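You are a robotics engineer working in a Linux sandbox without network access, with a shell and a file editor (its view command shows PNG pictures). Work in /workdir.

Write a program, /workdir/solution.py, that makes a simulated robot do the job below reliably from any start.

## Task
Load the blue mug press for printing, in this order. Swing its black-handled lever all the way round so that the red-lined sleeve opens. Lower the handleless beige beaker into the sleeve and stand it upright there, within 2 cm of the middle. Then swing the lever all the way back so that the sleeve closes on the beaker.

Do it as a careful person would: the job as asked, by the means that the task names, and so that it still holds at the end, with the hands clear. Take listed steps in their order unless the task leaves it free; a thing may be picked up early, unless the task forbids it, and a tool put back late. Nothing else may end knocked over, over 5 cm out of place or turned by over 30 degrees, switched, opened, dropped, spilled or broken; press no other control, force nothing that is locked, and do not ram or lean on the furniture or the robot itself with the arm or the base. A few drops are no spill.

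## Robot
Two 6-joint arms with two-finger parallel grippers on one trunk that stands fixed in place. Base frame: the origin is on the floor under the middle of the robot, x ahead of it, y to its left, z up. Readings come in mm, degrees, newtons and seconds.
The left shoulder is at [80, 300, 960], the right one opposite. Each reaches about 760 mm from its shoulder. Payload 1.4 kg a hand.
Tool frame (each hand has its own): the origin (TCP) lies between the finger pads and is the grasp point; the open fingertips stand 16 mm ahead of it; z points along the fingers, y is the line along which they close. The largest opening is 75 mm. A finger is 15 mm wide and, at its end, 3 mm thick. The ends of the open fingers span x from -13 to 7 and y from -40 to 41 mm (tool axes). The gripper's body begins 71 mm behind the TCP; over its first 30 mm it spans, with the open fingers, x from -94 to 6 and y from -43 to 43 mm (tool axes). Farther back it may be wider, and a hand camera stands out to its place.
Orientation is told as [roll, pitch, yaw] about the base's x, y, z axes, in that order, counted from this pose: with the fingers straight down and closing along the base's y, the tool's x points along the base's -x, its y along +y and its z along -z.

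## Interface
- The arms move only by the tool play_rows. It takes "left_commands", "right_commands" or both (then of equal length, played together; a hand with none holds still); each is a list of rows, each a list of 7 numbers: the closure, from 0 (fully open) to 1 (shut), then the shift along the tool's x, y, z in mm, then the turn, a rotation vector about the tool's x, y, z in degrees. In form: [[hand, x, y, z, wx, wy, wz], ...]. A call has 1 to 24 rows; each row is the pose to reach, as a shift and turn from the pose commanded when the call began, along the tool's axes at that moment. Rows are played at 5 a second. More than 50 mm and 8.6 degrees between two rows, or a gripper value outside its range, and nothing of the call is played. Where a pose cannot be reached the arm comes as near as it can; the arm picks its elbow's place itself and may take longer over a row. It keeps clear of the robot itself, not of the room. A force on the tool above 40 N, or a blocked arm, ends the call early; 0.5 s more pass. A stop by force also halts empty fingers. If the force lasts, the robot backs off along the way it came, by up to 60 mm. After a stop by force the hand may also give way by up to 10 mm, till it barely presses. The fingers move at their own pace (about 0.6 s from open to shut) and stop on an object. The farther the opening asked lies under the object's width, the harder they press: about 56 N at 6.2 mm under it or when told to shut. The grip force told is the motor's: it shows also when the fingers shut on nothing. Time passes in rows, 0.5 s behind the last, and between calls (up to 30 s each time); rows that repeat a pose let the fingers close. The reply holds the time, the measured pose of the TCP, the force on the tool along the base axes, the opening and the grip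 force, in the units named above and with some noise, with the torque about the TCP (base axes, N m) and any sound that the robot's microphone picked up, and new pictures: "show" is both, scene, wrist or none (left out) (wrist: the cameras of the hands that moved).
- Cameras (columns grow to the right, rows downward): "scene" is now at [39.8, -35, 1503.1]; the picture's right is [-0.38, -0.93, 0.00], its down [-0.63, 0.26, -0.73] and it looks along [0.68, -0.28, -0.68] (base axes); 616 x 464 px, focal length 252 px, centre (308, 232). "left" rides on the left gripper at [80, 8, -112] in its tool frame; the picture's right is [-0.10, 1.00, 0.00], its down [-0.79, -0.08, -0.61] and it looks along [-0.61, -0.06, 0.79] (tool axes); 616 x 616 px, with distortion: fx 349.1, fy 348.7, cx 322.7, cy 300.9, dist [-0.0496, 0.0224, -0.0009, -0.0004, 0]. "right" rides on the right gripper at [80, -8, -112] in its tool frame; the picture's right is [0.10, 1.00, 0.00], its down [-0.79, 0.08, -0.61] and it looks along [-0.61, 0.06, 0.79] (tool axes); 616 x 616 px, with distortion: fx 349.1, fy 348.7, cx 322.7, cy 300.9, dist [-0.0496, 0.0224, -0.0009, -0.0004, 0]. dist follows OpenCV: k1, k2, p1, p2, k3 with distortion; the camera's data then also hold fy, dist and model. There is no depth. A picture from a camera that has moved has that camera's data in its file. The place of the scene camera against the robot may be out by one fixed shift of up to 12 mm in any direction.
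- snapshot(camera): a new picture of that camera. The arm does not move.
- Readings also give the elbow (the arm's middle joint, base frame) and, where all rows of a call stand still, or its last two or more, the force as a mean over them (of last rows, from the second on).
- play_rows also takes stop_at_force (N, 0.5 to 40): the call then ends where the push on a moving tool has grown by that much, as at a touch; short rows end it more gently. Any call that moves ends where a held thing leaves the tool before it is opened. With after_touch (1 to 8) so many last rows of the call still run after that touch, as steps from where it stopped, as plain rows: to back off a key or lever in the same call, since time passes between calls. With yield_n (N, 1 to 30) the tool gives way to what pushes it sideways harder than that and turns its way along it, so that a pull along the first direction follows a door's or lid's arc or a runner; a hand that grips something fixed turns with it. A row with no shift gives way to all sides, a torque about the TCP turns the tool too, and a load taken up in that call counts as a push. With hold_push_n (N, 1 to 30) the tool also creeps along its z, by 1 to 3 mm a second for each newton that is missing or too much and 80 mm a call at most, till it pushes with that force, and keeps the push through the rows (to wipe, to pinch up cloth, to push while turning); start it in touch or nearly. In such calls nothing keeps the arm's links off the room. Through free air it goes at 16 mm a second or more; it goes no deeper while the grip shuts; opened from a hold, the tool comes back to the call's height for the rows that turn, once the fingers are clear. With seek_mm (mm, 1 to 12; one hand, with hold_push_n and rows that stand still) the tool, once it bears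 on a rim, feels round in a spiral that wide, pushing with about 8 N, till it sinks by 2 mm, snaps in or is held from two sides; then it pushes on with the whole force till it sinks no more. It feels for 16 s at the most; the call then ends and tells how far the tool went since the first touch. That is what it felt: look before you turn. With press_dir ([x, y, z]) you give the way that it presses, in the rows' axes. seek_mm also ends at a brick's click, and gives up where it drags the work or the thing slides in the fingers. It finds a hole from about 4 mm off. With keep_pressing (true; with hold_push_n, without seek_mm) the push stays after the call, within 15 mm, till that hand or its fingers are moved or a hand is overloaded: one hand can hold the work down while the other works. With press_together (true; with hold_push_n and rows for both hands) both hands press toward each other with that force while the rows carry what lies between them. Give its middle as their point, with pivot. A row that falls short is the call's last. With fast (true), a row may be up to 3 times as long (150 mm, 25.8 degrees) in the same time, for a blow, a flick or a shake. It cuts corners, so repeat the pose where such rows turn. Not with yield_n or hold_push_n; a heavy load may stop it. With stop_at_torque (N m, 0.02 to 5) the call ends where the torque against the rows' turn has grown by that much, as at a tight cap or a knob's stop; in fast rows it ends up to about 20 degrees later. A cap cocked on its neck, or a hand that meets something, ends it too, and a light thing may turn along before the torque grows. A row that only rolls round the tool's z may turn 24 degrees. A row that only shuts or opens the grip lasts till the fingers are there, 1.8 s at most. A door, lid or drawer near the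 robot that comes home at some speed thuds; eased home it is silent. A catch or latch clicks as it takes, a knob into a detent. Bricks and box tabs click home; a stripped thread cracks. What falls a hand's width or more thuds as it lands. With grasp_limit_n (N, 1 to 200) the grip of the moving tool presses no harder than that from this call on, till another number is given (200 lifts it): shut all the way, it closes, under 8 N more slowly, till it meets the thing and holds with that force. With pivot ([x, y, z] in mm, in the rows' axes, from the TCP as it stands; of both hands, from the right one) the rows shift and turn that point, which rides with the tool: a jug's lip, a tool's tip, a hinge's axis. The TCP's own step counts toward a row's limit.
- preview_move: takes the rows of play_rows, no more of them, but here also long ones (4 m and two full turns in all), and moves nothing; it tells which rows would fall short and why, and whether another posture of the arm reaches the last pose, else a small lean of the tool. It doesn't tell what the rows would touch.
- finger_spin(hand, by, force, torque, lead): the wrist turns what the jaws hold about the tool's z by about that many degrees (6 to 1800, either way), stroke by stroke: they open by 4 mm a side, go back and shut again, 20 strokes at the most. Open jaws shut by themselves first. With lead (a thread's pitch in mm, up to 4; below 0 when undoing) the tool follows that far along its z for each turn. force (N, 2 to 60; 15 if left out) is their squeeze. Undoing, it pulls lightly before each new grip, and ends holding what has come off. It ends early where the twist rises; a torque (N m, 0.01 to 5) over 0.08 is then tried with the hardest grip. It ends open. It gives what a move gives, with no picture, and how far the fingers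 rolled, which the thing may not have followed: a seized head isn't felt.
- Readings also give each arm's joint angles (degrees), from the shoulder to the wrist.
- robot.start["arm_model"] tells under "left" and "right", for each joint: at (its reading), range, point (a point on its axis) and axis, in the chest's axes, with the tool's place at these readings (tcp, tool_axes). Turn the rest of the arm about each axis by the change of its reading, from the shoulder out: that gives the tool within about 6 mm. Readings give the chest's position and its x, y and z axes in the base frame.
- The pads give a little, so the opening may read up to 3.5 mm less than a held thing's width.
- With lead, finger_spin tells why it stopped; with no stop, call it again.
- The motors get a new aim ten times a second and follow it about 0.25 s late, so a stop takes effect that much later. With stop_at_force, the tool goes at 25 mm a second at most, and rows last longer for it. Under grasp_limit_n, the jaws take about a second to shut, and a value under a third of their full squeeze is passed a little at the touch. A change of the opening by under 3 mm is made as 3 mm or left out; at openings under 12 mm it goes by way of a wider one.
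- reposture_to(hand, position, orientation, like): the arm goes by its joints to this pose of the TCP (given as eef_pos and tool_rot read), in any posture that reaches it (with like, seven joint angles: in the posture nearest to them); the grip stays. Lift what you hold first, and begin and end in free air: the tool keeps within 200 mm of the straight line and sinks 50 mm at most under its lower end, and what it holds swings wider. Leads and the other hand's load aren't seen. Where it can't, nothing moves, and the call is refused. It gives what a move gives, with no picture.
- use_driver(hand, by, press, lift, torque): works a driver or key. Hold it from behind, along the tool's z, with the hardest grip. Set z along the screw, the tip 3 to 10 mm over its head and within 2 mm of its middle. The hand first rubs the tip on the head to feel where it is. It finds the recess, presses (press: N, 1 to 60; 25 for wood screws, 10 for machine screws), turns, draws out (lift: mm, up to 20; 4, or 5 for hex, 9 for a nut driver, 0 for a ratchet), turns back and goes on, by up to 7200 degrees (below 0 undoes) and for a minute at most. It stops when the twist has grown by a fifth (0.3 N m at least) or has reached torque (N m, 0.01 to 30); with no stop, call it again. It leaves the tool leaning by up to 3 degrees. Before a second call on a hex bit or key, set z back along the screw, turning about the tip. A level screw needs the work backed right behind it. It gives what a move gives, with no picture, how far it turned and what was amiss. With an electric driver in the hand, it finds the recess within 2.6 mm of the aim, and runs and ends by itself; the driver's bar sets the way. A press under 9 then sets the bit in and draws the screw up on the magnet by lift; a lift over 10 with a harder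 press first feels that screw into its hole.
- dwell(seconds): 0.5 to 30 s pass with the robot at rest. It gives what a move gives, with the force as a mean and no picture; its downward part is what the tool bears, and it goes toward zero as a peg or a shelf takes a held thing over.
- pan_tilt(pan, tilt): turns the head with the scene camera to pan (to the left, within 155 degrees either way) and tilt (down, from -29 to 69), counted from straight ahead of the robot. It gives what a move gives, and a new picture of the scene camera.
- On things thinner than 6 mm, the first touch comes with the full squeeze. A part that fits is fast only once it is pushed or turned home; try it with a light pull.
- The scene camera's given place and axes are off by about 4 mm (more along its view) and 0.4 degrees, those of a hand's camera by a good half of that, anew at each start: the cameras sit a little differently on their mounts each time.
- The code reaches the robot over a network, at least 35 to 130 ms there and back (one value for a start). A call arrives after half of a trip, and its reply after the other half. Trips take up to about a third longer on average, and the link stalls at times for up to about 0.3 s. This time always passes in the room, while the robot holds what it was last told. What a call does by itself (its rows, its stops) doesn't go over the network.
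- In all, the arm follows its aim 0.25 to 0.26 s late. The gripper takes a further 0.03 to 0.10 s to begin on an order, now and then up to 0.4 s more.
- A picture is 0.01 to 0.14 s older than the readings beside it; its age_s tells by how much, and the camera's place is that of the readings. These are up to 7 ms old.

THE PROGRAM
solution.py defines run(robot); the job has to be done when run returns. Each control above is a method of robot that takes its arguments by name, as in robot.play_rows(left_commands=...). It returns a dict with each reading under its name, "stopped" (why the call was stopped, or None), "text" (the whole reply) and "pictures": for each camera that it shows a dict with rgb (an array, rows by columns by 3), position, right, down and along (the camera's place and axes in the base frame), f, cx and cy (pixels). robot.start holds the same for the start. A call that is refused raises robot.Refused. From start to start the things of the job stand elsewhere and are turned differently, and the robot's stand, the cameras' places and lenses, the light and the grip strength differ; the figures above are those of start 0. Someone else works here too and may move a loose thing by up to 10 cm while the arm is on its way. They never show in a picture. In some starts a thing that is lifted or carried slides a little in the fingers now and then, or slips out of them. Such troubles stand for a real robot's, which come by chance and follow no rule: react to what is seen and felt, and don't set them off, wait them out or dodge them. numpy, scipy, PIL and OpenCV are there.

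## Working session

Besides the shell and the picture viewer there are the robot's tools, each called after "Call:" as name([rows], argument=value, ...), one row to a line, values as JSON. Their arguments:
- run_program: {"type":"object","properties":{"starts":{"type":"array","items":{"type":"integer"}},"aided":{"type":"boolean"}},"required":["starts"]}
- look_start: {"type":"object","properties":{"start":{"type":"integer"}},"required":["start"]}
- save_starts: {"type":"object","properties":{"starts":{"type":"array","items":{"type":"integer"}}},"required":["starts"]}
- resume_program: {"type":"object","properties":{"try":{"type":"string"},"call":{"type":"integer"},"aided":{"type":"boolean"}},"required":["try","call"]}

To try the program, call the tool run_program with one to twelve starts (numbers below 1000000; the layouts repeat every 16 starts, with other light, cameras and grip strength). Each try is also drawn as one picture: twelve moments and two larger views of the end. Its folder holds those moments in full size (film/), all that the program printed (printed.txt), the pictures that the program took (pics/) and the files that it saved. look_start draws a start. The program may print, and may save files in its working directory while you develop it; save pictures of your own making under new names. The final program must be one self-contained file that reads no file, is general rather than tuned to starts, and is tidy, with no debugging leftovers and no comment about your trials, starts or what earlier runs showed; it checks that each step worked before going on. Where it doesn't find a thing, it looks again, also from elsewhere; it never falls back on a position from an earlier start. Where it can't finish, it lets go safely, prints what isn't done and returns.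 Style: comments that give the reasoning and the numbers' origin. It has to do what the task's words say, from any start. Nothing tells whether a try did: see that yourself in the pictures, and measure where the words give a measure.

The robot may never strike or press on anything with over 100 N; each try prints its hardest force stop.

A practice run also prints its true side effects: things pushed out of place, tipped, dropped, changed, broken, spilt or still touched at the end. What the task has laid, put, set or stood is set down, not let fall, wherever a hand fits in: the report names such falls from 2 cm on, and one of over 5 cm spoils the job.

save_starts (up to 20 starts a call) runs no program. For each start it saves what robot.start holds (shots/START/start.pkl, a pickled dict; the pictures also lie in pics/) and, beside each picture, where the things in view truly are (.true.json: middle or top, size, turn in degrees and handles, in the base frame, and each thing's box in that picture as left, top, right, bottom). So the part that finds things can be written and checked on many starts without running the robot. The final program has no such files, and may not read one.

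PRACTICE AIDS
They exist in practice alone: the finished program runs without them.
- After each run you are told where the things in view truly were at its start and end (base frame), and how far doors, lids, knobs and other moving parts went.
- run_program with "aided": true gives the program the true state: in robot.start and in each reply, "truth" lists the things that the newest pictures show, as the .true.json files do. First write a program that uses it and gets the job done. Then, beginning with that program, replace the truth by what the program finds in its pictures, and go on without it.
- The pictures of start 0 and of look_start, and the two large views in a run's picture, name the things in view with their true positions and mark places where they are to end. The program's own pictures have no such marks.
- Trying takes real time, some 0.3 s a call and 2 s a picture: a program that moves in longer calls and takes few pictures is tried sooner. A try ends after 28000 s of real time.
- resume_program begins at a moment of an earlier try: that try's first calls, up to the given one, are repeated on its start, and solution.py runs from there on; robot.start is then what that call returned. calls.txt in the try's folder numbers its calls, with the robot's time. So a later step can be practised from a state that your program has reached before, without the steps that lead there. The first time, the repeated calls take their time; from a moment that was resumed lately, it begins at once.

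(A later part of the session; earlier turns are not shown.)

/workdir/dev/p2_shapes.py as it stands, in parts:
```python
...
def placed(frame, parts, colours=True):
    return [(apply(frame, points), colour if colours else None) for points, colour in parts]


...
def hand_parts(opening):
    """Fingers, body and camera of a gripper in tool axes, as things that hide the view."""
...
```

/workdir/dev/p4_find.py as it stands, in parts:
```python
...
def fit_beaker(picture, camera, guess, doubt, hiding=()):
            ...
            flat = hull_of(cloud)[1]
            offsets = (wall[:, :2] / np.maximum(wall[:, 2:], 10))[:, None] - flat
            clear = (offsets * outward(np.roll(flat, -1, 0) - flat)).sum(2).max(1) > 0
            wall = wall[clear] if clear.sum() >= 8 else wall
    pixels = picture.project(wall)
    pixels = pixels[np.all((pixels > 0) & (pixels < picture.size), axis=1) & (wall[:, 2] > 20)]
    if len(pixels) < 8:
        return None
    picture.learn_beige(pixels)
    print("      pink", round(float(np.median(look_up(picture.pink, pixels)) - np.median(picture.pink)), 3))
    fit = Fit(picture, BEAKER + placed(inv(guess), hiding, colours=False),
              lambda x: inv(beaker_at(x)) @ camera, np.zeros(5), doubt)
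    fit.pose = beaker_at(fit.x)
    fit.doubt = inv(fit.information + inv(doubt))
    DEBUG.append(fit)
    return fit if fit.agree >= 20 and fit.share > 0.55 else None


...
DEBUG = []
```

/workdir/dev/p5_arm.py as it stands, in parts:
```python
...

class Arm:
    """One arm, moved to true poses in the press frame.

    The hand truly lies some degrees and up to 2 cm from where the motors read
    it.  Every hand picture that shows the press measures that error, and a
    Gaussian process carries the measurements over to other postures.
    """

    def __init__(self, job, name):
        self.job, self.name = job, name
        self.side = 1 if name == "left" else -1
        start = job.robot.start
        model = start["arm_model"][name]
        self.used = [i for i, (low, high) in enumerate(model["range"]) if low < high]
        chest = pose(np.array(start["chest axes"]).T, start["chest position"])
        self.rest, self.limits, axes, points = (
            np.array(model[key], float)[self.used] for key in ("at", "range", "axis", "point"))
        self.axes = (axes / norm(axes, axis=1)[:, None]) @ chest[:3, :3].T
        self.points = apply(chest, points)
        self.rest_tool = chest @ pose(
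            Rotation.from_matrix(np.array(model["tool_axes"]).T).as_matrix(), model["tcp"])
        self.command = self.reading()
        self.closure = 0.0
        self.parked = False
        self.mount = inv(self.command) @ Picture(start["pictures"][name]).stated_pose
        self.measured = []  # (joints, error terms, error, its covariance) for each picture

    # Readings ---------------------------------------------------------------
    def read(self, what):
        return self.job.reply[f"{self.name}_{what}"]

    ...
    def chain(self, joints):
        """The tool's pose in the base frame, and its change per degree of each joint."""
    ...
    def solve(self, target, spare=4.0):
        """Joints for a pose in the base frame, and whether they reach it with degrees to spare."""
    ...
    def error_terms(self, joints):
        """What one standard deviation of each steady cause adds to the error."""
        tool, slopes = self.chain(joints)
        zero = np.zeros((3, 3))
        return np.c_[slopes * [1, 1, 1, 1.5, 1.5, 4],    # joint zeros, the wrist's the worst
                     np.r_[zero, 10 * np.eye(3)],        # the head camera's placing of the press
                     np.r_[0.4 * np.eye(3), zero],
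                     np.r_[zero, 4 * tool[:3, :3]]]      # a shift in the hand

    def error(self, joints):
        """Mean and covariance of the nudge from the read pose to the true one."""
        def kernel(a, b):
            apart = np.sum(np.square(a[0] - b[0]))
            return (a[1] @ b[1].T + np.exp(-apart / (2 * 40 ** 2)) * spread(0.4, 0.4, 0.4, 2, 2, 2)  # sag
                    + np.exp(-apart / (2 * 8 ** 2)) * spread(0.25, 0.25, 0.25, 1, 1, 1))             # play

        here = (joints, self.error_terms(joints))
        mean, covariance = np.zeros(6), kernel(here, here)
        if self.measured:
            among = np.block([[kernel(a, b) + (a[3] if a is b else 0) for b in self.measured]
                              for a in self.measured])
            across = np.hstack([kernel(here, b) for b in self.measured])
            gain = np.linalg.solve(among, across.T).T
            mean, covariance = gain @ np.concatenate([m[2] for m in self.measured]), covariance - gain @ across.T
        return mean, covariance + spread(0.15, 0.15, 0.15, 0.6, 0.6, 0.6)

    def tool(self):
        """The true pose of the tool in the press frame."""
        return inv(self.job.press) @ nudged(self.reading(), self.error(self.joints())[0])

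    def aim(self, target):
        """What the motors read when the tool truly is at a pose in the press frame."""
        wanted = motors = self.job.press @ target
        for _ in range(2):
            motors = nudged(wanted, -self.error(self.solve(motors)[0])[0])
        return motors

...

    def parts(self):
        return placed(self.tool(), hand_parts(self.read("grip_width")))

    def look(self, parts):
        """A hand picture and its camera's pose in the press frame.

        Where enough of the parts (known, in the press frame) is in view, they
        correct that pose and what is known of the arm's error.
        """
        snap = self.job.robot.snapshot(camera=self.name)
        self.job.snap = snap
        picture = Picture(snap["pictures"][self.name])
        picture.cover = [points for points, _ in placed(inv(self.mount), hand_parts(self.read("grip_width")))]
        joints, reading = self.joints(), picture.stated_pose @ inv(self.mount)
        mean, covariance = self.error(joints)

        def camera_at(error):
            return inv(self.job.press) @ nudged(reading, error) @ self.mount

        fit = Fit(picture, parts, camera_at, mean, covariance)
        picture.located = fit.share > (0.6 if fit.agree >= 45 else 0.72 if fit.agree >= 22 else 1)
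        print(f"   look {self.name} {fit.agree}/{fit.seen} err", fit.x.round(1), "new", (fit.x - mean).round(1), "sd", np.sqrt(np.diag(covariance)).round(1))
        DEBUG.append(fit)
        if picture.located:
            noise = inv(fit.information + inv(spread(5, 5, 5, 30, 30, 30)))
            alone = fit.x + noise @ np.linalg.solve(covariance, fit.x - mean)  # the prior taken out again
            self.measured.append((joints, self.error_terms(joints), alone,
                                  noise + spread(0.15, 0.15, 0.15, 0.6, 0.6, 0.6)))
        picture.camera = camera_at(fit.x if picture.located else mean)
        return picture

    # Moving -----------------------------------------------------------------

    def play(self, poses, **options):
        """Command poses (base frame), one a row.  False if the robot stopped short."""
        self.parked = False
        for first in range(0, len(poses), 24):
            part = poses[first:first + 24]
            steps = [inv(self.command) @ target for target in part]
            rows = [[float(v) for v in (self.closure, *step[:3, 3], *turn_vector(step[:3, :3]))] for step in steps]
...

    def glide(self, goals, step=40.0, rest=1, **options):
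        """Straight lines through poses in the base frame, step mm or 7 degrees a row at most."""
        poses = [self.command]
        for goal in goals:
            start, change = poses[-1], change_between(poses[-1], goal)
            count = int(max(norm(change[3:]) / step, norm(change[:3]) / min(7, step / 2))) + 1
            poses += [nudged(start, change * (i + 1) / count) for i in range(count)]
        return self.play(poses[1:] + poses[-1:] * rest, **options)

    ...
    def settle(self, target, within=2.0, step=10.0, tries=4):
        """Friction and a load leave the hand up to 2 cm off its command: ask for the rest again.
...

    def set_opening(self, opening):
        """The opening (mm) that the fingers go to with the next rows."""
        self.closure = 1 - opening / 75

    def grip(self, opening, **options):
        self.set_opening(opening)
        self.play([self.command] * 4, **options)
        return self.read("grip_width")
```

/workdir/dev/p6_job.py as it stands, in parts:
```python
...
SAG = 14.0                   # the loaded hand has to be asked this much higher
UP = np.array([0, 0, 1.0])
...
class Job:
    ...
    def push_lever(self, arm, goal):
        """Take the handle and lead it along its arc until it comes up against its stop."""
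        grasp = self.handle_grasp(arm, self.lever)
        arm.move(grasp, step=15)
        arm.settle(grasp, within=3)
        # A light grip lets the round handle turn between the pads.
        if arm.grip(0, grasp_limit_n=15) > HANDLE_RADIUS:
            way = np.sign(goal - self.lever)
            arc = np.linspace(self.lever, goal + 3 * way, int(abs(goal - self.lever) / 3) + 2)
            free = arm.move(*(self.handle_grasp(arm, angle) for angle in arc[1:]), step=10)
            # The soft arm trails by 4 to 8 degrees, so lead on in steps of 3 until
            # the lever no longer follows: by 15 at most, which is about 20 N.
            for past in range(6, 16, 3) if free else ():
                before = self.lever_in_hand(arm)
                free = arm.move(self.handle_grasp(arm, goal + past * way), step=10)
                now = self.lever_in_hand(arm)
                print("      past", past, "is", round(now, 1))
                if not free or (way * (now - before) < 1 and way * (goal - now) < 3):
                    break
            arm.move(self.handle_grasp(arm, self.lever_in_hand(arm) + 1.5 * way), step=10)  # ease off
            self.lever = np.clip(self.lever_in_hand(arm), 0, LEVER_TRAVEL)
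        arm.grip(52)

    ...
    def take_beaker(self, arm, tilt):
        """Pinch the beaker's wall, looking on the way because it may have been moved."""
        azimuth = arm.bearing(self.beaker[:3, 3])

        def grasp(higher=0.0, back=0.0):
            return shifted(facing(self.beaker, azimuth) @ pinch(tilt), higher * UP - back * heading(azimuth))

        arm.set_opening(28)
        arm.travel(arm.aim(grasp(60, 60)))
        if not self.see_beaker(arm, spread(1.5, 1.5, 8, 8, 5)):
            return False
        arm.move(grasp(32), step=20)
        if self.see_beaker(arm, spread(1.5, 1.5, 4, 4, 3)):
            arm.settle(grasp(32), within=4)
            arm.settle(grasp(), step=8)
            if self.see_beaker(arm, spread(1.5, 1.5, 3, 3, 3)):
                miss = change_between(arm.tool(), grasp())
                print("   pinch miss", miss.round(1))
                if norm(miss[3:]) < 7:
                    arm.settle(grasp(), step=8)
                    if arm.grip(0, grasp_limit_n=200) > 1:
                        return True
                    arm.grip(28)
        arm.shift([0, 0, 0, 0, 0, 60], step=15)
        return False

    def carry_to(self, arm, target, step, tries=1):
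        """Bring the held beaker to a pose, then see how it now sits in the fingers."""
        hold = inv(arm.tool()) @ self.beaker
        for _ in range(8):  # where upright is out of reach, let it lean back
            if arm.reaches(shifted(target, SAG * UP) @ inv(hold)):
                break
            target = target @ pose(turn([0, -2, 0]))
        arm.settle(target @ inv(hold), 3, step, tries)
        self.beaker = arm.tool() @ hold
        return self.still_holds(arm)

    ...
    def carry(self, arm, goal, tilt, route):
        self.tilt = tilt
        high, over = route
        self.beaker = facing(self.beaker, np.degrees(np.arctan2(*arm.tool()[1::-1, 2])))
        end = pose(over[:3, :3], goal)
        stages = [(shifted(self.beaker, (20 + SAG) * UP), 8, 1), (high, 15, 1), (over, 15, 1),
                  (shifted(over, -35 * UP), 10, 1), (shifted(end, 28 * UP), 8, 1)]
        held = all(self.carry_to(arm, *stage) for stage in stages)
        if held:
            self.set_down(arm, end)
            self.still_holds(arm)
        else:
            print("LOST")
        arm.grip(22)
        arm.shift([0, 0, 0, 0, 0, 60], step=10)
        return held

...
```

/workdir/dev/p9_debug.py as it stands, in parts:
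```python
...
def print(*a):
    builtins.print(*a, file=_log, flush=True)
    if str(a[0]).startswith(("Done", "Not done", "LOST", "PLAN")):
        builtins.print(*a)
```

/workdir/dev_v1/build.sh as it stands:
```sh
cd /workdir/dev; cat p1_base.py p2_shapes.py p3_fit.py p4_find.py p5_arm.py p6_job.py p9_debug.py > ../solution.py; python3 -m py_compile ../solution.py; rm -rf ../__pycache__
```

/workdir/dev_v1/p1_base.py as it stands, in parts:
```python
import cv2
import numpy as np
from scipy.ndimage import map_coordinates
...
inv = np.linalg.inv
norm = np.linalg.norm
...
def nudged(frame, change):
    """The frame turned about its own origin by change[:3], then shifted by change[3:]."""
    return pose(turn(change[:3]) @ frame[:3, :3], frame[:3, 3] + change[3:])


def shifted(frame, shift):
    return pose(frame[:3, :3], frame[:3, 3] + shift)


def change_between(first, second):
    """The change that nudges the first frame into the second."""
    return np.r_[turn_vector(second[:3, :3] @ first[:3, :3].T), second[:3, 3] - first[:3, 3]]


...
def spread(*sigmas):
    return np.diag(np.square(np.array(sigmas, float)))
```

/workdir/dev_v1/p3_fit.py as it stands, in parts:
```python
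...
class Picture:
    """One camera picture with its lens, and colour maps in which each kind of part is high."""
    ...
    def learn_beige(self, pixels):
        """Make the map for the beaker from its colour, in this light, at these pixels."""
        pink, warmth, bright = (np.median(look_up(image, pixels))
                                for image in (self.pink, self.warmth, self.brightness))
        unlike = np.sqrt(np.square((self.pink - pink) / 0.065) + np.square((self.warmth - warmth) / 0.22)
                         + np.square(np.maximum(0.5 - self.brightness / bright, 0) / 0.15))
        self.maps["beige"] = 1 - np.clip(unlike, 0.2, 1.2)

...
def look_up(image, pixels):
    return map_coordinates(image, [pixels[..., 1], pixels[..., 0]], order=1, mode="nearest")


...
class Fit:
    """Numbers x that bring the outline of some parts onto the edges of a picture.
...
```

```bash
cd /workdir/dev && python3 - <<'E'
s=open('p5_arm.py').read()
a=s.index('    def error(self, joints):')
b=s.index('    def tool(self):')
s=s[:a]+'''    def error(self, joints, measured=None):
        """Mean and covariance of the nudge from the read pose to the true one."""
        def kernel(a, b):
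            apart = np.sum(np.square(a.joints - b.joints))
            return (a.terms @ b.terms.T
                    + np.exp(-apart / (2 * 40 ** 2)) * spread(0.4, 0.4, 0.4, 2, 2, 2)     # sag
                    + np.exp(-apart / (2 * 8 ** 2)) * spread(0.25, 0.25, 0.25, 1, 1, 1))  # play

        measured = self.measured if measured is None else measured
        here = Measurement(joints, self.error_terms(joints), None, None)
        mean, covariance = np.zeros(6), kernel(here, here)
        if measured:
            among = np.block([[kernel(a, b) + (a.noise if a is b else 0) for b in measured] for a in measured])
            across = np.hstack([kernel(here, b) for b in measured])
            gain = np.linalg.solve(among, across.T).T
            mean, covariance = gain @ np.concatenate([m.error for m in measured]), covariance - gain @ across.T
        return mean, covariance + SCATTER

'''+s[b:]
s=s.replace('''                     np.r_[zero, 4 * tool[:3, :3]]]      # a shift in the hand
''','''                     np.r_[zero, 4 * tool[:3, :3]],      # a shift in the hand
                     self.loaded * np.diag([0.5, 0.5, 0.2, 1.5, 1.5, 4])]  # bending under the beaker
''')
s=s.replace('''class Arm:
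''','''Measurement = namedtuple("Measurement", "joints terms error noise")
SCATTER = spread(0.15, 0.15, 0.15, 0.6, 0.6, 0.6)  # of the hand's error, from picture to picture


class Arm:
''')
s=s.replace("        self.measured = []  # (joints, error terms, error, its covariance) for each picture\n","        self.loaded = False\n        self.measured = []\n")
a=s.index('    def parts(self):')
b=s.index('    # Moving ---')
s=s[:a]+'''    def look(self, parts):
        """A hand picture and its camera's pose in the press frame.

        Where enough of the parts (known, in the press frame) is in view, they
        correct that pose and what is known of the arm's error.
        """
        snap = self.job.robot.snapshot(camera=self.name)
        self.job.snap = snap
        picture = Picture(snap["pictures"][self.name])
        picture.cover = [points for points, _ in placed(inv(self.mount), hand_parts(self.read("grip_width")))]
        joints, reading = self.joints(), picture.stated_pose @ inv(self.mount)

        def camera_at(error):
            return inv(self.job.press) @ nudged(reading, error) @ self.mount

        picture.camera, picture.located = camera_at(self.error(joints)[0]), False
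        # If the press is in full view but not where earlier pictures put it, start afresh.
        for measured, least in ((self.measured, 22), ([], 60)):
            mean, covariance = self.error(joints, measured)
            fit = Fit(picture, parts, camera_at, mean, covariance)
            print(f"   look {self.name} {fit.agree}/{fit.seen} err", fit.x.round(1), "new", (fit.x - mean).round(1), "sd", np.sqrt(np.diag(covariance)).round(1), "AFRESH" * (least > 22))
            DEBUG.append(fit)
            if fit.agree >= least and fit.share > (0.6 if measured and fit.agree >= 45 else 0.72):
                noise = inv(fit.information + inv(spread(5, 5, 5, 30, 30, 30)))
                alone = fit.x + noise @ np.linalg.solve(covariance, fit.x - mean)  # the prior taken out again
                self.measured = measured + [Measurement(joints, self.error_terms(joints), alone, noise + SCATTER)]
                picture.camera, picture.located = camera_at(fit.x), True
            if picture.located or not measured or fit.seen < 70:
                return picture
        return picture

'''+s[b:]
a=s.index('    def glide(self')
b=s.index('    def set_opening')
s=s[:a]+'''    def ease(self, poses, rest, **options):
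        """Play a way, which starts at the present command, with its last two rows spread over five.

        A hard stop throws the hand 2 cm across the joints' play, unseen by the
        motors, and it takes a second to sink back.
        """
        if len(poses) > 2:
            first, middle, last = poses[-3:]
            poses = poses[:-2] + [nudged(first, 0.75 * change_between(first, middle))] + [
                nudged(middle, share * change_between(middle, last)) for share in (0.3, 0.7, 0.9, 1)]
        return self.play(poses[1:] + poses[-1:] * rest, **options)

    def glide(self, goals, step=40.0, rest=1, **options):
        """Straight lines through poses in the base frame, step mm or 7 degrees a row at most."""
        poses = [self.command]
        for goal in goals:
            start, change = poses[-1], change_between(poses[-1], goal)
            count = int(max(norm(change[3:]) / step, norm(change[:3]) / min(7, step / 2))) + 1
            poses += [nudged(start, change * (i + 1) / count) for i in range(count)]
        return self.ease(poses, rest, **options)

    def move(self, *targets, **options):
        return self.glide([self.aim(target) for target in targets], **options)

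    def travel(self, motors):
        """A long way in free air.  Even turns of the joints stay in reach throughout."""
        start, end = self.solve(self.command, 0)[0], self.solve(motors)[0]
        for count in range(int(np.abs(end - start).max() / 8) + 1, 80):
            poses = [self.command] + [self.chain(start + (end - start) * (i + 1) / count)[0] for i in range(count)]
            changes = np.array([change_between(a, b) for a, b in zip(poses, poses[1:])])
            if norm(changes[:, 3:], axis=1).max() < 42 and norm(changes[:, :3], axis=1).max() < 7.5:
                break
        return self.ease(poses, 5)

    def shift(self, change, **options):
        """Move by a change in the base frame's axes, whatever the hand now lags behind."""
        return self.glide([nudged(self.command, change)], **options)

    def approach(self, target, gains, within=2.5, step=8.0):
        """Move by these shares of what the readings say is still to go.

        Friction and a load leave the hand up to 2 cm off its command, and not
        always to the same side, so shares under 1 keep it from overshooting.
        It pushes with about 1 N for each mm that it is held back, so the
        command goes no more than 28 mm past the target.
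        """
        motors = self.aim(target)
        for gain in gains:
            miss = change_between(self.reading(), motors)
            if norm(miss[3:]) < within and norm(miss[:3]) < 0.6 * within:
                break
            lag = change_between(self.reading(), self.command)
            lag *= min(1, 28 / (norm(lag[3:]) + 0.1), 6 / (norm(lag[:3]) + 0.1))
            if not self.glide([nudged(nudged(self.reading(), gain * miss), lag)], step=step):
                return False
        return True

'''+s[b:]
s=s.replace('''    def set_opening(self, opening):
        """The opening (mm) that the fingers go to with the next rows."""
''','''    def set_opening(self, opening):
        """The opening (mm) that the fingers go to with the next rows."""
        self.loaded = False
''')
open('p5_arm.py','w').write(s)
s=open('p1_base.py').read()
s=s.replace("import cv2\n","from collections import namedtuple\n\nimport cv2\n",1)
open('p1_base.py','w').write(s)
s=open('p4_find.py').read()
s=s.replace('''    picture.learn_beige(pixels)
    print("      pink", round(float(np.median(look_up(picture.pink, pixels)) - np.median(picture.pink)), 3))
''','''    if np.median(look_up(picture.pink, pixels)) < np.median(picture.pink) + 0.03:
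        print("      not pink", round(float(np.median(look_up(picture.pink, pixels)) - np.median(picture.pink)), 3))
        return None  # the white mug has much the same outline
    picture.learn_beige(pixels)
''')
open('p4_find.py','w').write(s)
s=open('p6_job.py').read()
s=s.replace("arm.settle(grasp, within=3)","arm.approach(grasp, (0.8, 0.8), within=4)")
s=s.replace('''            arm.settle(grasp(32), within=4)
            arm.settle(grasp(), step=8)
''','''            arm.approach(grasp(32), (0.8, 0.8), within=6)
            arm.approach(grasp(1.5), (0.45, 0.55, 0.65, 0.7, 0.8, 0.8))
''')
s=s.replace('''                    arm.settle(grasp(), step=8)
                    if arm.grip(0, grasp_limit_n=200) > 1:
''','''                    arm.approach(grasp(), (0.8, 0.8))
                    if arm.grip(0, grasp_limit_n=200) > 1:
                        arm.loaded = True
''')
s=s.replace("def carry_to(self, arm, target, step, tries=1):","def carry_to(self, arm, target, step):").replace("arm.settle(target @ inv(hold), 3, step, tries)","arm.approach(target @ inv(hold), (1,), step=step)")
s=s.replace('''[(shifted(self.beaker, (20 + SAG) * UP), 8, 1), (high, 15, 1), (over, 15, 1),
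                  (shifted(over, -35 * UP), 10, 1), (shifted(end, 28 * UP), 8, 1)]''','''[(shifted(self.beaker, (20 + SAG) * UP), 8), (high, 15), (over, 15),
                  (shifted(over, -35 * UP), 10), (shifted(end, 28 * UP), 8)]''')
open('p6_job.py','w').write(s)
E
sh build.sh; cat > /workdir/dev/sumry.py <<'E'
import sys,glob,re,json
import numpy as np
for d in sorted(glob.glob(f'/workdir/runs/{int(sys.argv[1]):03d}_*'),key=lambda s:int(s.split('start')[1])):
    try: L=open(d+'/log.txt').read().split('\n')
    except FileNotFoundError: continue
    def nums(s): return np.array(re.findall(r'-?\d+\.?\d*',s),float)
    news=[nums(l.split('new')[1].split('sd')[0]) for l in L if 'look' in l and float(l.split('sd [')[1].split()[0])<1.5]
    plan=[l.split()[1][0]+l.split()[-1] for l in L if l.startswith('PLAN')]
    miss=[l.split('miss')[1].strip() for l in L if 'pinch miss' in l]
    hold=[nums(l) for l in L if ' hold ' in l]
    tb=[nums(l.split('beaker')[1])[:4] for l in L if 'TRUE bisque' in l]
    flags={k:sum(k in l for l in L) for k in ('AFRESH','not seen','out of reach','LOST','not pink','force','blocked','sound')}
    w=[l.split(' w ')[1].split()[0] for l in L if ' w ' in l and 0<float(l.split(' w ')[1].split()[0])<16]
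    print(d.split('_')[-1],plan,'maxnew',np.abs(news).max(0)[3:] if news else '', 'miss',miss,'hold',hold[0] if hold else '','drift',np.round(np.ptp(hold[:-1],axis=0).max(),1) if len(hold)>1 else '','w',w[:1]+w[-1:],{k:v for k,v in flags.items() if v},'lev',[l.split()[-1] for l in L if l.startswith('lever seen')],L[-2][:40],tb[-1] if tb else '')
E
```

```text
(no output)
```

Call:
run_program(starts=[11,12,15,20,37,58,75,108], aided=true)

```text
start 11: the program ran to its end; ended at 154 s after 84 calls; force stops 0; side effects: none; picture: runs/011_start11/film.png
truly, at the start (base frame, mm): mug press clamp middle [578.0, 158.0, 974.0], turned to 58.0 degrees (shut 0.0, open 58.0); bisque beaker middle [607.0, -72.0, 933.0], turned 170.0 degrees; mug press cradle top [648.0, 150.0, 904.0], turned -90.0 degrees; hardboard place mat middle [563.0, 430.0, 886.0], turned -87.0 degrees; hardboard place mat middle [563.0, 430.0, 882.0], turned -90.0 degrees; mug press jaw middle [623.0, 154.0, 949.0], turned to -0.0 degrees (shut 0.0, open 14.0); transfer card middle [728.0, 430.0, 883.0], turned -93.0 degrees; transfer card middle [728.0, 430.0, 881.0], turned -90.0 degrees; mug press middle [683.0, 150.0, 960.0], turned -90.0 degrees; mug with transfer middle [718.0, -97.0, 927.0], turned -90.0 degrees; screen bench fourth unit top drawer middle [667.0, 557.0, 741.0], slid to 0.0 (shut 0.0, open 380.0)
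truly, at the end (base frame, mm): mug press clamp middle [578.0, 158.0, 974.0], turned to 57.9 degrees (shut 0.0, open 58.0); bisque beaker middle [656.0, 151.0, 958.0], turned -162.0 degrees; hardboard place mat middle [563.0, 430.0, 886.0], turned -87.0 degrees; hardboard place mat middle [563.0, 430.0, 882.0], turned -90.0 degrees; mug press jaw middle [620.0, 155.0, 949.0], turned to 3.2 degrees (shut 0.0, open 14.0)
truly, parts that move: mug press clamp turns from 0 (shut) to 58 (open) degrees: 58 at the start, -0 to 58 on the way, 57.9 at the end; mug press jaw turns from 0 (shut) to 14 (open) degrees: -0 at the start, -0 to 3.3 on the way, 3.2 at the end; screen bench fourth unit top drawer slides from 0 (shut) to 380 (open) mm: 0 at the start, 0 to 0 on the way, 0 at the end; mug press power switch turns from -24 (shut) to 24 (open) degrees: -24 at the start, -24 to -24 on the way, -24 at the end; heat press heat dial turns from 0 (shut) to 180 (open) degrees: 0 at the start, 0 to 0 on the way, 0 at the end; heat press power switch turns from -24 (shut) to 24 (open) degrees: -24 at the start, -24 to -24 on the way, -24 at the end
PLAN left [ 1.  0. 24.] 64
Done

start 12: the program ran to its end; ended at 138 s after 80 calls; force stops 0; side effects: none; picture: runs/011_start12/film.png
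truly, at the start (base frame, mm): mug press clamp middle [578.0, 158.0, 974.0], turned to 58.0 degrees (shut 0.0, open 58.0); bisque beaker middle [589.0, -104.0, 933.0], turned 90.0 degrees; mug press cradle top [648.0, 150.0, 904.0], turned -90.0 degrees; hardboard place mat middle [563.0, 430.0, 886.0], turned -87.0 degrees; hardboard place mat middle [563.0, 430.0, 882.0], turned -90.0 degrees; mug press jaw middle [623.0, 154.0, 949.0], turned to -0.0 degrees (shut 0.0, open 14.0); transfer card middle [728.0, 430.0, 883.0], turned -93.0 degrees; transfer card middle [728.0, 430.0, 881.0], turned -90.0 degrees; mug press middle [683.0, 150.0, 960.0], turned -90.0 degrees; mug with transfer middle [718.0, -97.0, 927.0], turned -90.0 degrees; screen bench fourth unit top drawer middle [667.0, 557.0, 741.0], slid to 0.0 (shut 0.0, open 380.0)
truly, at the end (base frame, mm): mug press clamp middle [578.0, 158.0, 974.0], turned to 57.9 degrees (shut 0.0, open 58.0); bisque beaker middle [656.0, 151.0, 958.0], turned 112.0 degrees; hardboard place mat middle [563.0, 430.0, 886.0], turned -87.0 degrees; hardboard place mat middle [563.0, 430.0, 882.0], turned -90.0 degrees; mug press jaw middle [620.0, 154.0, 949.0], turned to 2.5 degrees (shut 0.0, open 14.0); heat press heat dial middle [649.0, 615.0, 922.0], turned to 0.0 degrees (shut 0.0, open 180.0)
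truly, parts that move: mug press clamp turns from 0 (shut) to 58 (open) degrees: 58 at the start, -0 to 58 on the way, 57.9 at the end; mug press jaw turns from 0 (shut) to 14 (open) degrees: -0 at the start, -0 to 2.6 on the way, 2.5 at the end; screen bench fourth unit top drawer slides from 0 (shut) to 380 (open) mm: 0 at the start, 0 to 0 on the way, 0 at the end; mug press power switch turns from -24 (shut) to 24 (open) degrees: -24 at the start, -24 to -24 on the way, -24 at the end; heat press heat dial turns from 0 (shut) to 180 (open) degrees: 0 at the start, 0 to 0 on the way, 0 at the end
PLAN left [ 1.  0. 24.] 60
Done

start 15: the program ran to its end; ended at 169 s after 90 calls; force stops 0; side effects: none; picture: runs/011_start15/film.png
truly, at the start (base frame, mm): mug press clamp middle [528.0, -42.0, 974.0], turned to 58.0 degrees (shut 0.0, open 58.0); bisque beaker middle [454.0, -140.0, 933.0], turned -91.0 degrees; hardboard place mat middle [513.0, 230.0, 886.0], turned -87.0 degrees; hardboard place mat middle [513.0, 230.0, 882.0], turned -90.0 degrees; heat press heat dial middle [599.0, 415.0, 922.0], turned to 0.0 degrees (shut 0.0, open 180.0); mug with transfer middle [668.0, -297.0, 927.0], turned -90.0 degrees; screen bench fourth unit top drawer middle [617.0, 357.0, 741.0], slid to 0.0 (shut 0.0, open 380.0); transfer card middle [678.0, 230.0, 883.0], turned -93.0 degrees; transfer card middle [678.0, 230.0, 881.0], turned -90.0 degrees; mug press jaw middle [573.0, -46.0, 949.0], turned to -0.0 degrees (shut 0.0, open 14.0); screen bench fourth unit second drawer middle [617.0, 357.0, 595.0], slid to 0.0 (shut 0.0, open 380.0); mug press middle [633.0, -50.0, 960.0], turned -90.0 degrees; heat press middle [698.0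, 575.0, 947.0], turned -90.0 degrees; screen bench fifth unit door middle [449.0, -212.0, 466.0], turned to 0.0 degrees (shut 0.0, open 95.0)
truly, at the end (base frame, mm): mug press clamp middle [525.0, -39.0, 974.0], turned to 55.0 degrees (shut 0.0, open 58.0); bisque beaker middle [605.0, -47.0, 958.0], turned -105.0 degrees; mug press cradle top [598.0, -50.0, 904.0], turned -90.0 degrees; hardboard place mat middle [513.0, 230.0, 886.0], turned -87.0 degrees; hardboard place mat middle [513.0, 230.0, 882.0], turned -90.0 degrees; heat press heat dial middle [599.0, 415.0, 922.0], turned to 0.0 degrees (shut 0.0, open 180.0); mug with transfer middle [668.0, -297.0, 927.0], turned -90.0 degrees; mug press jaw middle [570.0, -45.0, 949.0], turned to -0.0 degrees (shut 0.0, open 14.0); heat press hot plate middle [683.0, 620.0, 1117.0], slid to -0.0 (shut 0.0, open 14.0); transfer card middle [678.0, 230.0, 883.0], turned -93.0 degrees; transfer card middle [678.0, 230.0, 881.0], turned -90.0 degrees
truly, parts that move: mug press clamp turns from 0 (shut) to 58 (open) degrees: 58 at the start, -0 to 58 on the way, 55 at the end; heat press heat dial turns from 0 (shut) to 180 (open) degrees: 0 at the start, 0 to 0 on the way, 0 at the end; screen bench fourth unit top drawer slides from 0 (shut) to 380 (open) mm: 0 at the start, 0 to 0 on the way, 0 at the end; mug press jaw turns from 0 (shut) to 14 (open) degrees: -0 at the start, -0 to 0.3 on the way, -0 at the end; screen bench fourth unit second drawer slides from 0 (shut) to 380 (open) mm: 0 at the start, 0 to 0 on the way, 0 at the end; screen bench fifth unit door turns from 0 (shut) to 95 (open) degrees: 0 at the start, 0 to 0 on the way, 0 at the end; heat press hot plate slides from 0 (shut) to 14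 (open) mm: -0 at the start, -0 to -0 on the way, -0 at the end; mug press power switch turns from -24 (shut) to 24 (open) degrees: -24 at the start, -24 to -24 on the way, -24 at the end
PLAN right [ 1.  0. 24.] 56
Done

start 20: the program ran to its end; ended at 167 s after 88 calls; force stops 0; side effects: none; picture: runs/011_start20/film.png
truly, at the start (base frame, mm): mug press clamp middle [528.0, 58.0, 974.0], turned to 58.0 degrees (shut 0.0, open 58.0); bisque beaker middle [532.0, -163.0, 933.0], turned -40.0 degrees; mug press cradle top [598.0, 50.0, 904.0], turned -90.0 degrees; hardboard place mat middle [513.0, 330.0, 886.0], turned -87.0 degrees; hardboard place mat middle [513.0, 330.0, 882.0], turned -90.0 degrees; transfer card middle [678.0, 330.0, 883.0], turned -93.0 degrees; transfer card middle [678.0, 330.0, 881.0], turned -90.0 degrees; mug with transfer middle [668.0, -197.0, 927.0], turned -90.0 degrees; screen bench fourth unit top drawer middle [617.0, 457.0, 741.0], slid to 0.0 (shut 0.0, open 380.0); mug press jaw middle [573.0, 54.0, 949.0], turned to -0.0 degrees (shut 0.0, open 14.0); heat press power switch middle [631.0, 530.0, 1015.0], turned to -24.0 degrees (shut -24.0, open 24.0); mug press middle [633.0, 50.0, 960.0], turned -90.0 degrees; screen bench fourth unit second drawer middle [617.0, 457.0, 595.0], slid to 0.0 (shut 0.0, open 380.0); heat press middle [698.0, 675.0, 947.0], turned -90.0 degrees
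truly, at the end (base frame, mm): mug press clamp middle [528.0, 58.0, 974.0], turned to 57.9 degrees (shut 0.0, open 58.0); bisque beaker middle [607.0, 53.0, 959.0], turned -5.0 degrees; hardboard place mat middle [513.0, 330.0, 886.0], turned -87.0 degrees; hardboard place mat middle [513.0, 330.0, 882.0], turned -90.0 degrees; heat press heat dial middle [599.0, 515.0, 922.0], turned to 0.0 degrees (shut 0.0, open 180.0); transfer card middle [678.0, 330.0, 883.0], turned -93.0 degrees; transfer card middle [678.0, 330.0, 881.0], turned -90.0 degrees; mug press jaw middle [571.0, 54.0, 949.0], turned to 1.9 degrees (shut 0.0, open 14.0); mug with transfer middle [668.0, -197.0, 927.0], turned -90.0 degrees
truly, parts that move: mug press clamp turns from 0 (shut) to 58 (open) degrees: 58 at the start, 0.9 to 58 on the way, 57.9 at the end; screen bench fourth unit top drawer slides from 0 (shut) to 380 (open) mm: 0 at the start, 0 to 0 on the way, 0 at the end; mug press jaw turns from 0 (shut) to 14 (open) degrees: -0 at the start, -0 to 2 on the way, 1.9 at the end; heat press power switch turns from -24 (shut) to 24 (open) degrees: -24 at the start, -24 to -24 on the way, -24 at the end; screen bench fourth unit second drawer slides from 0 (shut) to 380 (open) mm: 0 at the start, 0 to 0 on the way, 0 at the end; heat press heat dial turns from 0 (shut) to 180 (open) degrees: 0 at the start, 0 to 0 on the way, 0 at the end; mug press power switch turns from -24 (shut) to 24 (open) degrees: -24 at the start, -24 to -24 on the way, -24 at the end
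PLAN left [ 1.  0. 24.] 60
PLAN left [ 1.  0. 24.] 58
Done

start 37: the program ran to its end; ended at 165 s after 87 calls; force stops 0; side effects: none; picture: runs/011_start37/film.png
truly, at the start (base frame, mm): mug press clamp middle [578.0, 158.0, 974.0], turned to 58.0 degrees (shut 0.0, open 58.0); bisque beaker middle [560.0, -136.0, 933.0], turned 95.0 degrees; hardboard place mat middle [563.0, 430.0, 886.0], turned -87.0 degrees; hardboard place mat middle [563.0, 430.0, 882.0], turned -90.0 degrees; mug press jaw middle [623.0, 154.0, 949.0], turned to -0.0 degrees (shut 0.0, open 14.0); transfer card middle [728.0, 430.0, 883.0], turned -93.0 degrees; transfer card middle [728.0, 430.0, 881.0], turned -90.0 degrees; mug press middle [683.0, 150.0, 960.0], turned -90.0 degrees; mug with transfer middle [718.0, -97.0, 927.0], turned -90.0 degrees; screen bench fourth unit top drawer middle [667.0, 557.0, 741.0], slid to 0.0 (shut 0.0, open 380.0); heat press heat dial middle [649.0, 615.0, 922.0], turned to 0.0 degrees (shut 0.0, open 180.0)
truly, at the end (base frame, mm): mug press clamp middle [578.0, 158.0, 974.0], turned to 57.9 degrees (shut 0.0, open 58.0); bisque beaker middle [657.0, 151.0, 959.0], turned 112.0 degrees; hardboard place mat middle [563.0, 430.0, 886.0], turned -87.0 degrees; hardboard place mat middle [563.0, 430.0, 882.0], turned -90.0 degrees; mug press jaw middle [620.0, 154.0, 949.0], turned to 2.4 degrees (shut 0.0, open 14.0)
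truly, parts that move: mug press clamp turns from 0 (shut) to 58 (open) degrees: 58 at the start, -0 to 58 on the way, 57.9 at the end; mug press jaw turns from 0 (shut) to 14 (open) degrees: -0 at the start, -0 to 2.5 on the way, 2.4 at the end; screen bench fourth unit top drawer slides from 0 (shut) to 380 (open) mm: 0 at the start, 0 to 0 on the way, 0 at the end; heat press heat dial turns from 0 (shut) to 180 (open) degrees: 0 at the start, 0 to 0 on the way, 0 at the end; mug press power switch turns from -24 (shut) to 24 (open) degrees: -24 at the start, -24 to -24 on the way, -24 at the end
PLAN left [ 1.  0. 24.] 60
PLAN left [ 1.  0. 24.] 72
Done

start 58: the program ran to its end; ended at 110 s after 55 calls; force stops 0; side effects: bisque ware tipped; bisque ware was dropped, not set down; bisque beaker was let fall 7 cm into its place; picture: runs/011_start58/film.png
truly, at the start (base frame, mm): mug press clamp middle [528.0, 8.0, 974.0], turned to 58.0 degrees (shut 0.0, open 58.0); bisque beaker middle [468.0, -271.0, 933.0], turned 32.0 degrees; mug press cradle top [598.0, 0.0, 904.0], turned -90.0 degrees; hardboard place mat middle [513.0, 280.0, 886.0], turned -87.0 degrees; hardboard place mat middle [513.0, 280.0, 882.0], turned -90.0 degrees; heat press heat dial middle [599.0, 465.0, 922.0], turned to 0.0 degrees (shut 0.0, open 180.0); transfer card middle [678.0, 280.0, 883.0], turned -93.0 degrees; transfer card middle [678.0, 280.0, 881.0], turned -90.0 degrees; screen bench fourth unit top drawer middle [617.0, 407.0, 741.0], slid to 0.0 (shut 0.0, open 380.0); heat press power switch middle [631.0, 480.0, 1015.0], turned to -24.0 degrees (shut -24.0, open 24.0); mug press jaw middle [573.0, 4.0, 949.0], turned to -0.0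 degrees (shut 0.0, open 14.0); mug with transfer middle [668.0, -247.0, 927.0], turned -90.0 degrees; screen bench fourth unit second drawer middle [617.0, 407.0, 595.0], slid to 0.0 (shut 0.0, open 380.0); mug press middle [633.0, 0.0, 960.0], turned -90.0 degrees; heat press middle [698.0, 625.0, 947.0], turned -90.0 degrees
truly, at the end (base frame, mm): mug press clamp middle [510.0, 87.0, 974.0], turned to -0.0 degrees (shut 0.0, open 58.0); bisque beaker middle [488.0, -390.0, 912.0], turned 12.0 degrees; mug press cradle top [598.0, 0.0, 904.0], turned -90.0 degrees; hardboard place mat middle [513.0, 280.0, 886.0], turned -87.0 degrees; hardboard place mat middle [513.0, 280.0, 882.0], turned -90.0 degrees; heat press heat dial middle [599.0, 465.0, 922.0], turned to 0.0 degrees (shut 0.0, open 180.0); mug press jaw middle [530.0, 46.0, 949.0], turned to -0.0 degrees (shut 0.0, open 14.0); mug with transfer middle [668.0, -247.0, 927.0], turned -90.0 degrees; transfer card middle [678.0, 280.0, 883.0], turned -93.0 degrees; transfer card middle [678.0, 280.0, 881.0], turned -90.0 degrees
truly, parts that move: mug press clamp turns from 0 (shut) to 58 (open) degrees: 58 at the start, -0 to 58 on the way, -0 at the end; heat press heat dial turns from 0 (shut) to 180 (open) degrees: 0 at the start, 0 to 0 on the way, 0 at the end; screen bench fourth unit top drawer slides from 0 (shut) to 380 (open) mm: 0 at the start, 0 to 0 on the way, 0 at the end; heat press power switch turns from -24 (shut) to 24 (open) degrees: -24 at the start, -24 to -24 on the way, -24 at the end; mug press jaw turns from 0 (shut) to 14 (open) degrees: -0 at the start, -0 to -0 on the way, -0 at the end; screen bench fourth unit second drawer slides from 0 (shut) to 380 (open) mm: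 0 at the start, 0 to 0 on the way, 0 at the end; mug press power switch turns from -24 (shut) to 24 (open) degrees: -24 at the start, -24 to -24 on the way, -24 at the end
PLAN right [ 1.  0. 24.] 62
LOST
Not done: the beaker is not to be seen

start 75: the program ran to its end; ended at 154 s after 83 calls; force stops 0; side effects: none; picture: runs/011_start75/film.png
truly, at the start (base frame, mm): mug press clamp middle [578.0, 158.0, 974.0], turned to 58.0 degrees (shut 0.0, open 58.0); bisque beaker middle [607.0, -72.0, 933.0], turned 170.0 degrees; hardboard place mat middle [563.0, 430.0, 886.0], turned -87.0 degrees; hardboard place mat middle [563.0, 430.0, 882.0], turned -90.0 degrees; mug press jaw middle [623.0, 154.0, 949.0], turned to -0.0 degrees (shut 0.0, open 14.0); transfer card middle [728.0, 430.0, 883.0], turned -93.0 degrees; transfer card middle [728.0, 430.0, 881.0], turned -90.0 degrees; mug press middle [683.0, 150.0, 960.0], turned -90.0 degrees; mug with transfer middle [718.0, -97.0, 927.0], turned -90.0 degrees; screen bench fourth unit top drawer middle [667.0, 557.0, 741.0], slid to 0.0 (shut 0.0, open 380.0)
truly, at the end (base frame, mm): mug press clamp middle [578.0, 158.0, 974.0], turned to 57.9 degrees (shut 0.0, open 58.0); bisque beaker middle [657.0, 151.0, 959.0], turned 172.0 degrees; hardboard place mat middle [563.0, 430.0, 886.0], turned -87.0 degrees; hardboard place mat middle [563.0, 430.0, 882.0], turned -90.0 degrees; mug press jaw middle [621.0, 154.0, 949.0], turned to 2.3 degrees (shut 0.0, open 14.0)
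truly, parts that move: mug press clamp turns from 0 (shut) to 58 (open) degrees: 58 at the start, -0 to 58 on the way, 57.9 at the end; mug press jaw turns from 0 (shut) to 14 (open) degrees: -0 at the start, -0 to 2.4 on the way, 2.3 at the end; screen bench fourth unit top drawer slides from 0 (shut) to 380 (open) mm: 0 at the start, 0 to 0 on the way, 0 at the end; mug press power switch turns from -24 (shut) to 24 (open) degrees: -24 at the start, -24 to -24 on the way, -24 at the end; heat press heat dial turns from 0 (shut) to 180 (open) degrees: 0 at the start, 0 to 0 on the way, 0 at the end
PLAN left [ 1.  0. 24.] 64
Done

start 108: the program ran to its end; ended at 140 s after 77 calls; force stops 0; side effects: none; picture: runs/011_start108/film.png
truly, at the start (base frame, mm): mug press clamp middle [578.0, 158.0, 974.0], turned to 58.0 degrees (shut 0.0, open 58.0); bisque beaker middle [589.0, -104.0, 933.0], turned 90.0 degrees; mug press cradle top [648.0, 150.0, 904.0], turned -90.0 degrees; hardboard place mat middle [563.0, 430.0, 886.0], turned -87.0 degrees; hardboard place mat middle [563.0, 430.0, 882.0], turned -90.0 degrees; mug press jaw middle [623.0, 154.0, 949.0], turned to -0.0 degrees (shut 0.0, open 14.0); transfer card middle [728.0, 430.0, 883.0], turned -93.0 degrees; transfer card middle [728.0, 430.0, 881.0], turned -90.0 degrees; mug press middle [683.0, 150.0, 960.0], turned -90.0 degrees; mug with transfer middle [718.0, -97.0, 927.0], turned -90.0 degrees; screen bench fourth unit top drawer middle [667.0, 557.0, 741.0], slid to 0.0 (shut 0.0, open 380.0); heat press heat dial middle [649.0, 615.0, 922.0], turned to 0.0 degrees (shut 0.0, open 180.0)
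truly, at the end (base frame, mm): mug press clamp middle [578.0, 158.0, 974.0], turned to 57.9 degrees (shut 0.0, open 58.0); bisque beaker middle [656.0, 151.0, 958.0], turned 112.0 degrees; hardboard place mat middle [563.0, 430.0, 886.0], turned -87.0 degrees; hardboard place mat middle [563.0, 430.0, 882.0], turned -90.0 degrees; mug press jaw middle [620.0, 154.0, 949.0], turned to 2.4 degrees (shut 0.0, open 14.0)
truly, parts that move: mug press clamp turns from 0 (shut) to 58 (open) degrees: 58 at the start, -0 to 58 on the way, 57.9 at the end; mug press jaw turns from 0 (shut) to 14 (open) degrees: -0 at the start, -0 to 2.5 on the way, 2.4 at the end; screen bench fourth unit top drawer slides from 0 (shut) to 380 (open) mm: 0 at the start, 0 to 0 on the way, 0 at the end; heat press heat dial turns from 0 (shut) to 180 (open) degrees: 0 at the start, 0 to 0 on the way, 0 at the end; mug press power switch turns from -24 (shut) to 24 (open) degrees: -24 at the start, -24 to -24 on the way, -24 at the end
PLAN left [ 1.  0. 24.] 60
Done
```

```bash
cd /workdir && python3 dev/sumry.py 11
```

```text
start11 ['l64'] maxnew [3.8 7.2 6. ] miss ['[ 0.   0.1  0.  -0.1  0.3 -3.2]'] hold [0.5 1.5 0.2 2.9 1.9 0.1] drift 0.7 w ['11.8', '11.3'] {'AFRESH': 2, 'not pink': 4} lev ['-0.2', '-0.2', '57.9', '57.9', '57.9', '57.9', '0.0'] Done [656. 151. 958.   0.]
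start12 ['l60'] maxnew [6.  5.2 2.1] miss ['[-0.1 -0.2  0.2 -0.5  0.8  1.4]'] hold [ 1.4  0.2 -0.1  0.6  0.8  0.9] drift 11.9 w ['3.0', '2.7'] {'not pink': 4} lev ['0.1', '0.1', '58.0', '58.0', '58.0', '0.0'] Done [656. 151. 958.   0.]
start15 ['r56'] maxnew [6.2 3.9 5.2] miss ['[-0.  -0.  -0.2 -1.2 -0.4 -1.5]'] hold [ 1.2  1.1  0.  -0.8  4.5  0. ] drift 0.7 w ['3.7', '3.4'] {'not pink': 6} lev ['0.2', '0.2', '58.0', '58.0', '58.0', '2.2', '0.8'] Done [605. -47. 958.   0.]
start20 ['l60', 'l58'] maxnew [3.6 5.4 2.5] miss ['[-0.5 -0.7  0.1 -1.3  0.4 -1. ]'] hold [1.8 0.3 0.  0.8 1.8 0.9] drift 1.1 w ['3.2', '3.2'] {'not seen': 1, 'not pink': 8} lev ['0.3', '0.3', '56.1', '57.8', '57.6', '57.6', '0.0'] Done [607.  53. 959.   2.]
start37 ['l60', 'l72'] maxnew [4.6 4.  1.7] miss ['[-0.2 -0.4  0.   0.2  0.1 -4.3]'] hold [ 0.9  1.3  0.3 -5.7  2.5  2.4] drift 1.2 w ['2.9', '2.9'] {'not seen': 1, 'not pink': 10} lev ['-0.1', '-0.1', '58.0', '58.0', '58.0', '0.0'] Done [657. 151. 959.   1.]
start58 ['r62'] maxnew [9.2 6.6 2.7] miss ['[ 0.1 -0.4 -0.   0.6  0.2 -2.9]'] hold [ 3.2  3.3 -0.1 -3.5  1.8  2.3] drift 0.0 w ['11.5', '10.3'] {'not seen': 2, 'LOST': 1, 'not pink': 26} lev ['-0.0', '-0.1', '58.0'] Not done: the beaker is not to be seen [ 488. -390.  912.   88.]
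start75 ['l64'] maxnew [3.  4.4 7.6] miss ['[ 0.1 -0.1  0.2  0.1  1.2 -0.9]'] hold [ 1.8  9.8  0.3 -9.4  3.1  4.4] drift 0.8 w ['11.0', '3.0'] {'AFRESH': 2, 'out of reach': 1, 'not pink': 5} lev ['0.4', '0.4', '58.0', '58.0', '58.0', '58.0', '0.0'] Done [657. 151. 959.   1.]
start108 ['l60'] maxnew [3.2 6.5 3.9] miss ['[ 0.1  0.1  0.1 -1.2  0.5  0.6]'] hold [ 2.   1.9  0.1 -0.3  2.3 -0. ] drift 0.4 w ['3.2', '3.2'] {'not pink': 6} lev ['-0.1', '-0.1', '58.0', '58.0', '58.0', '0.0'] Done [656. 151. 958.   1.]
```

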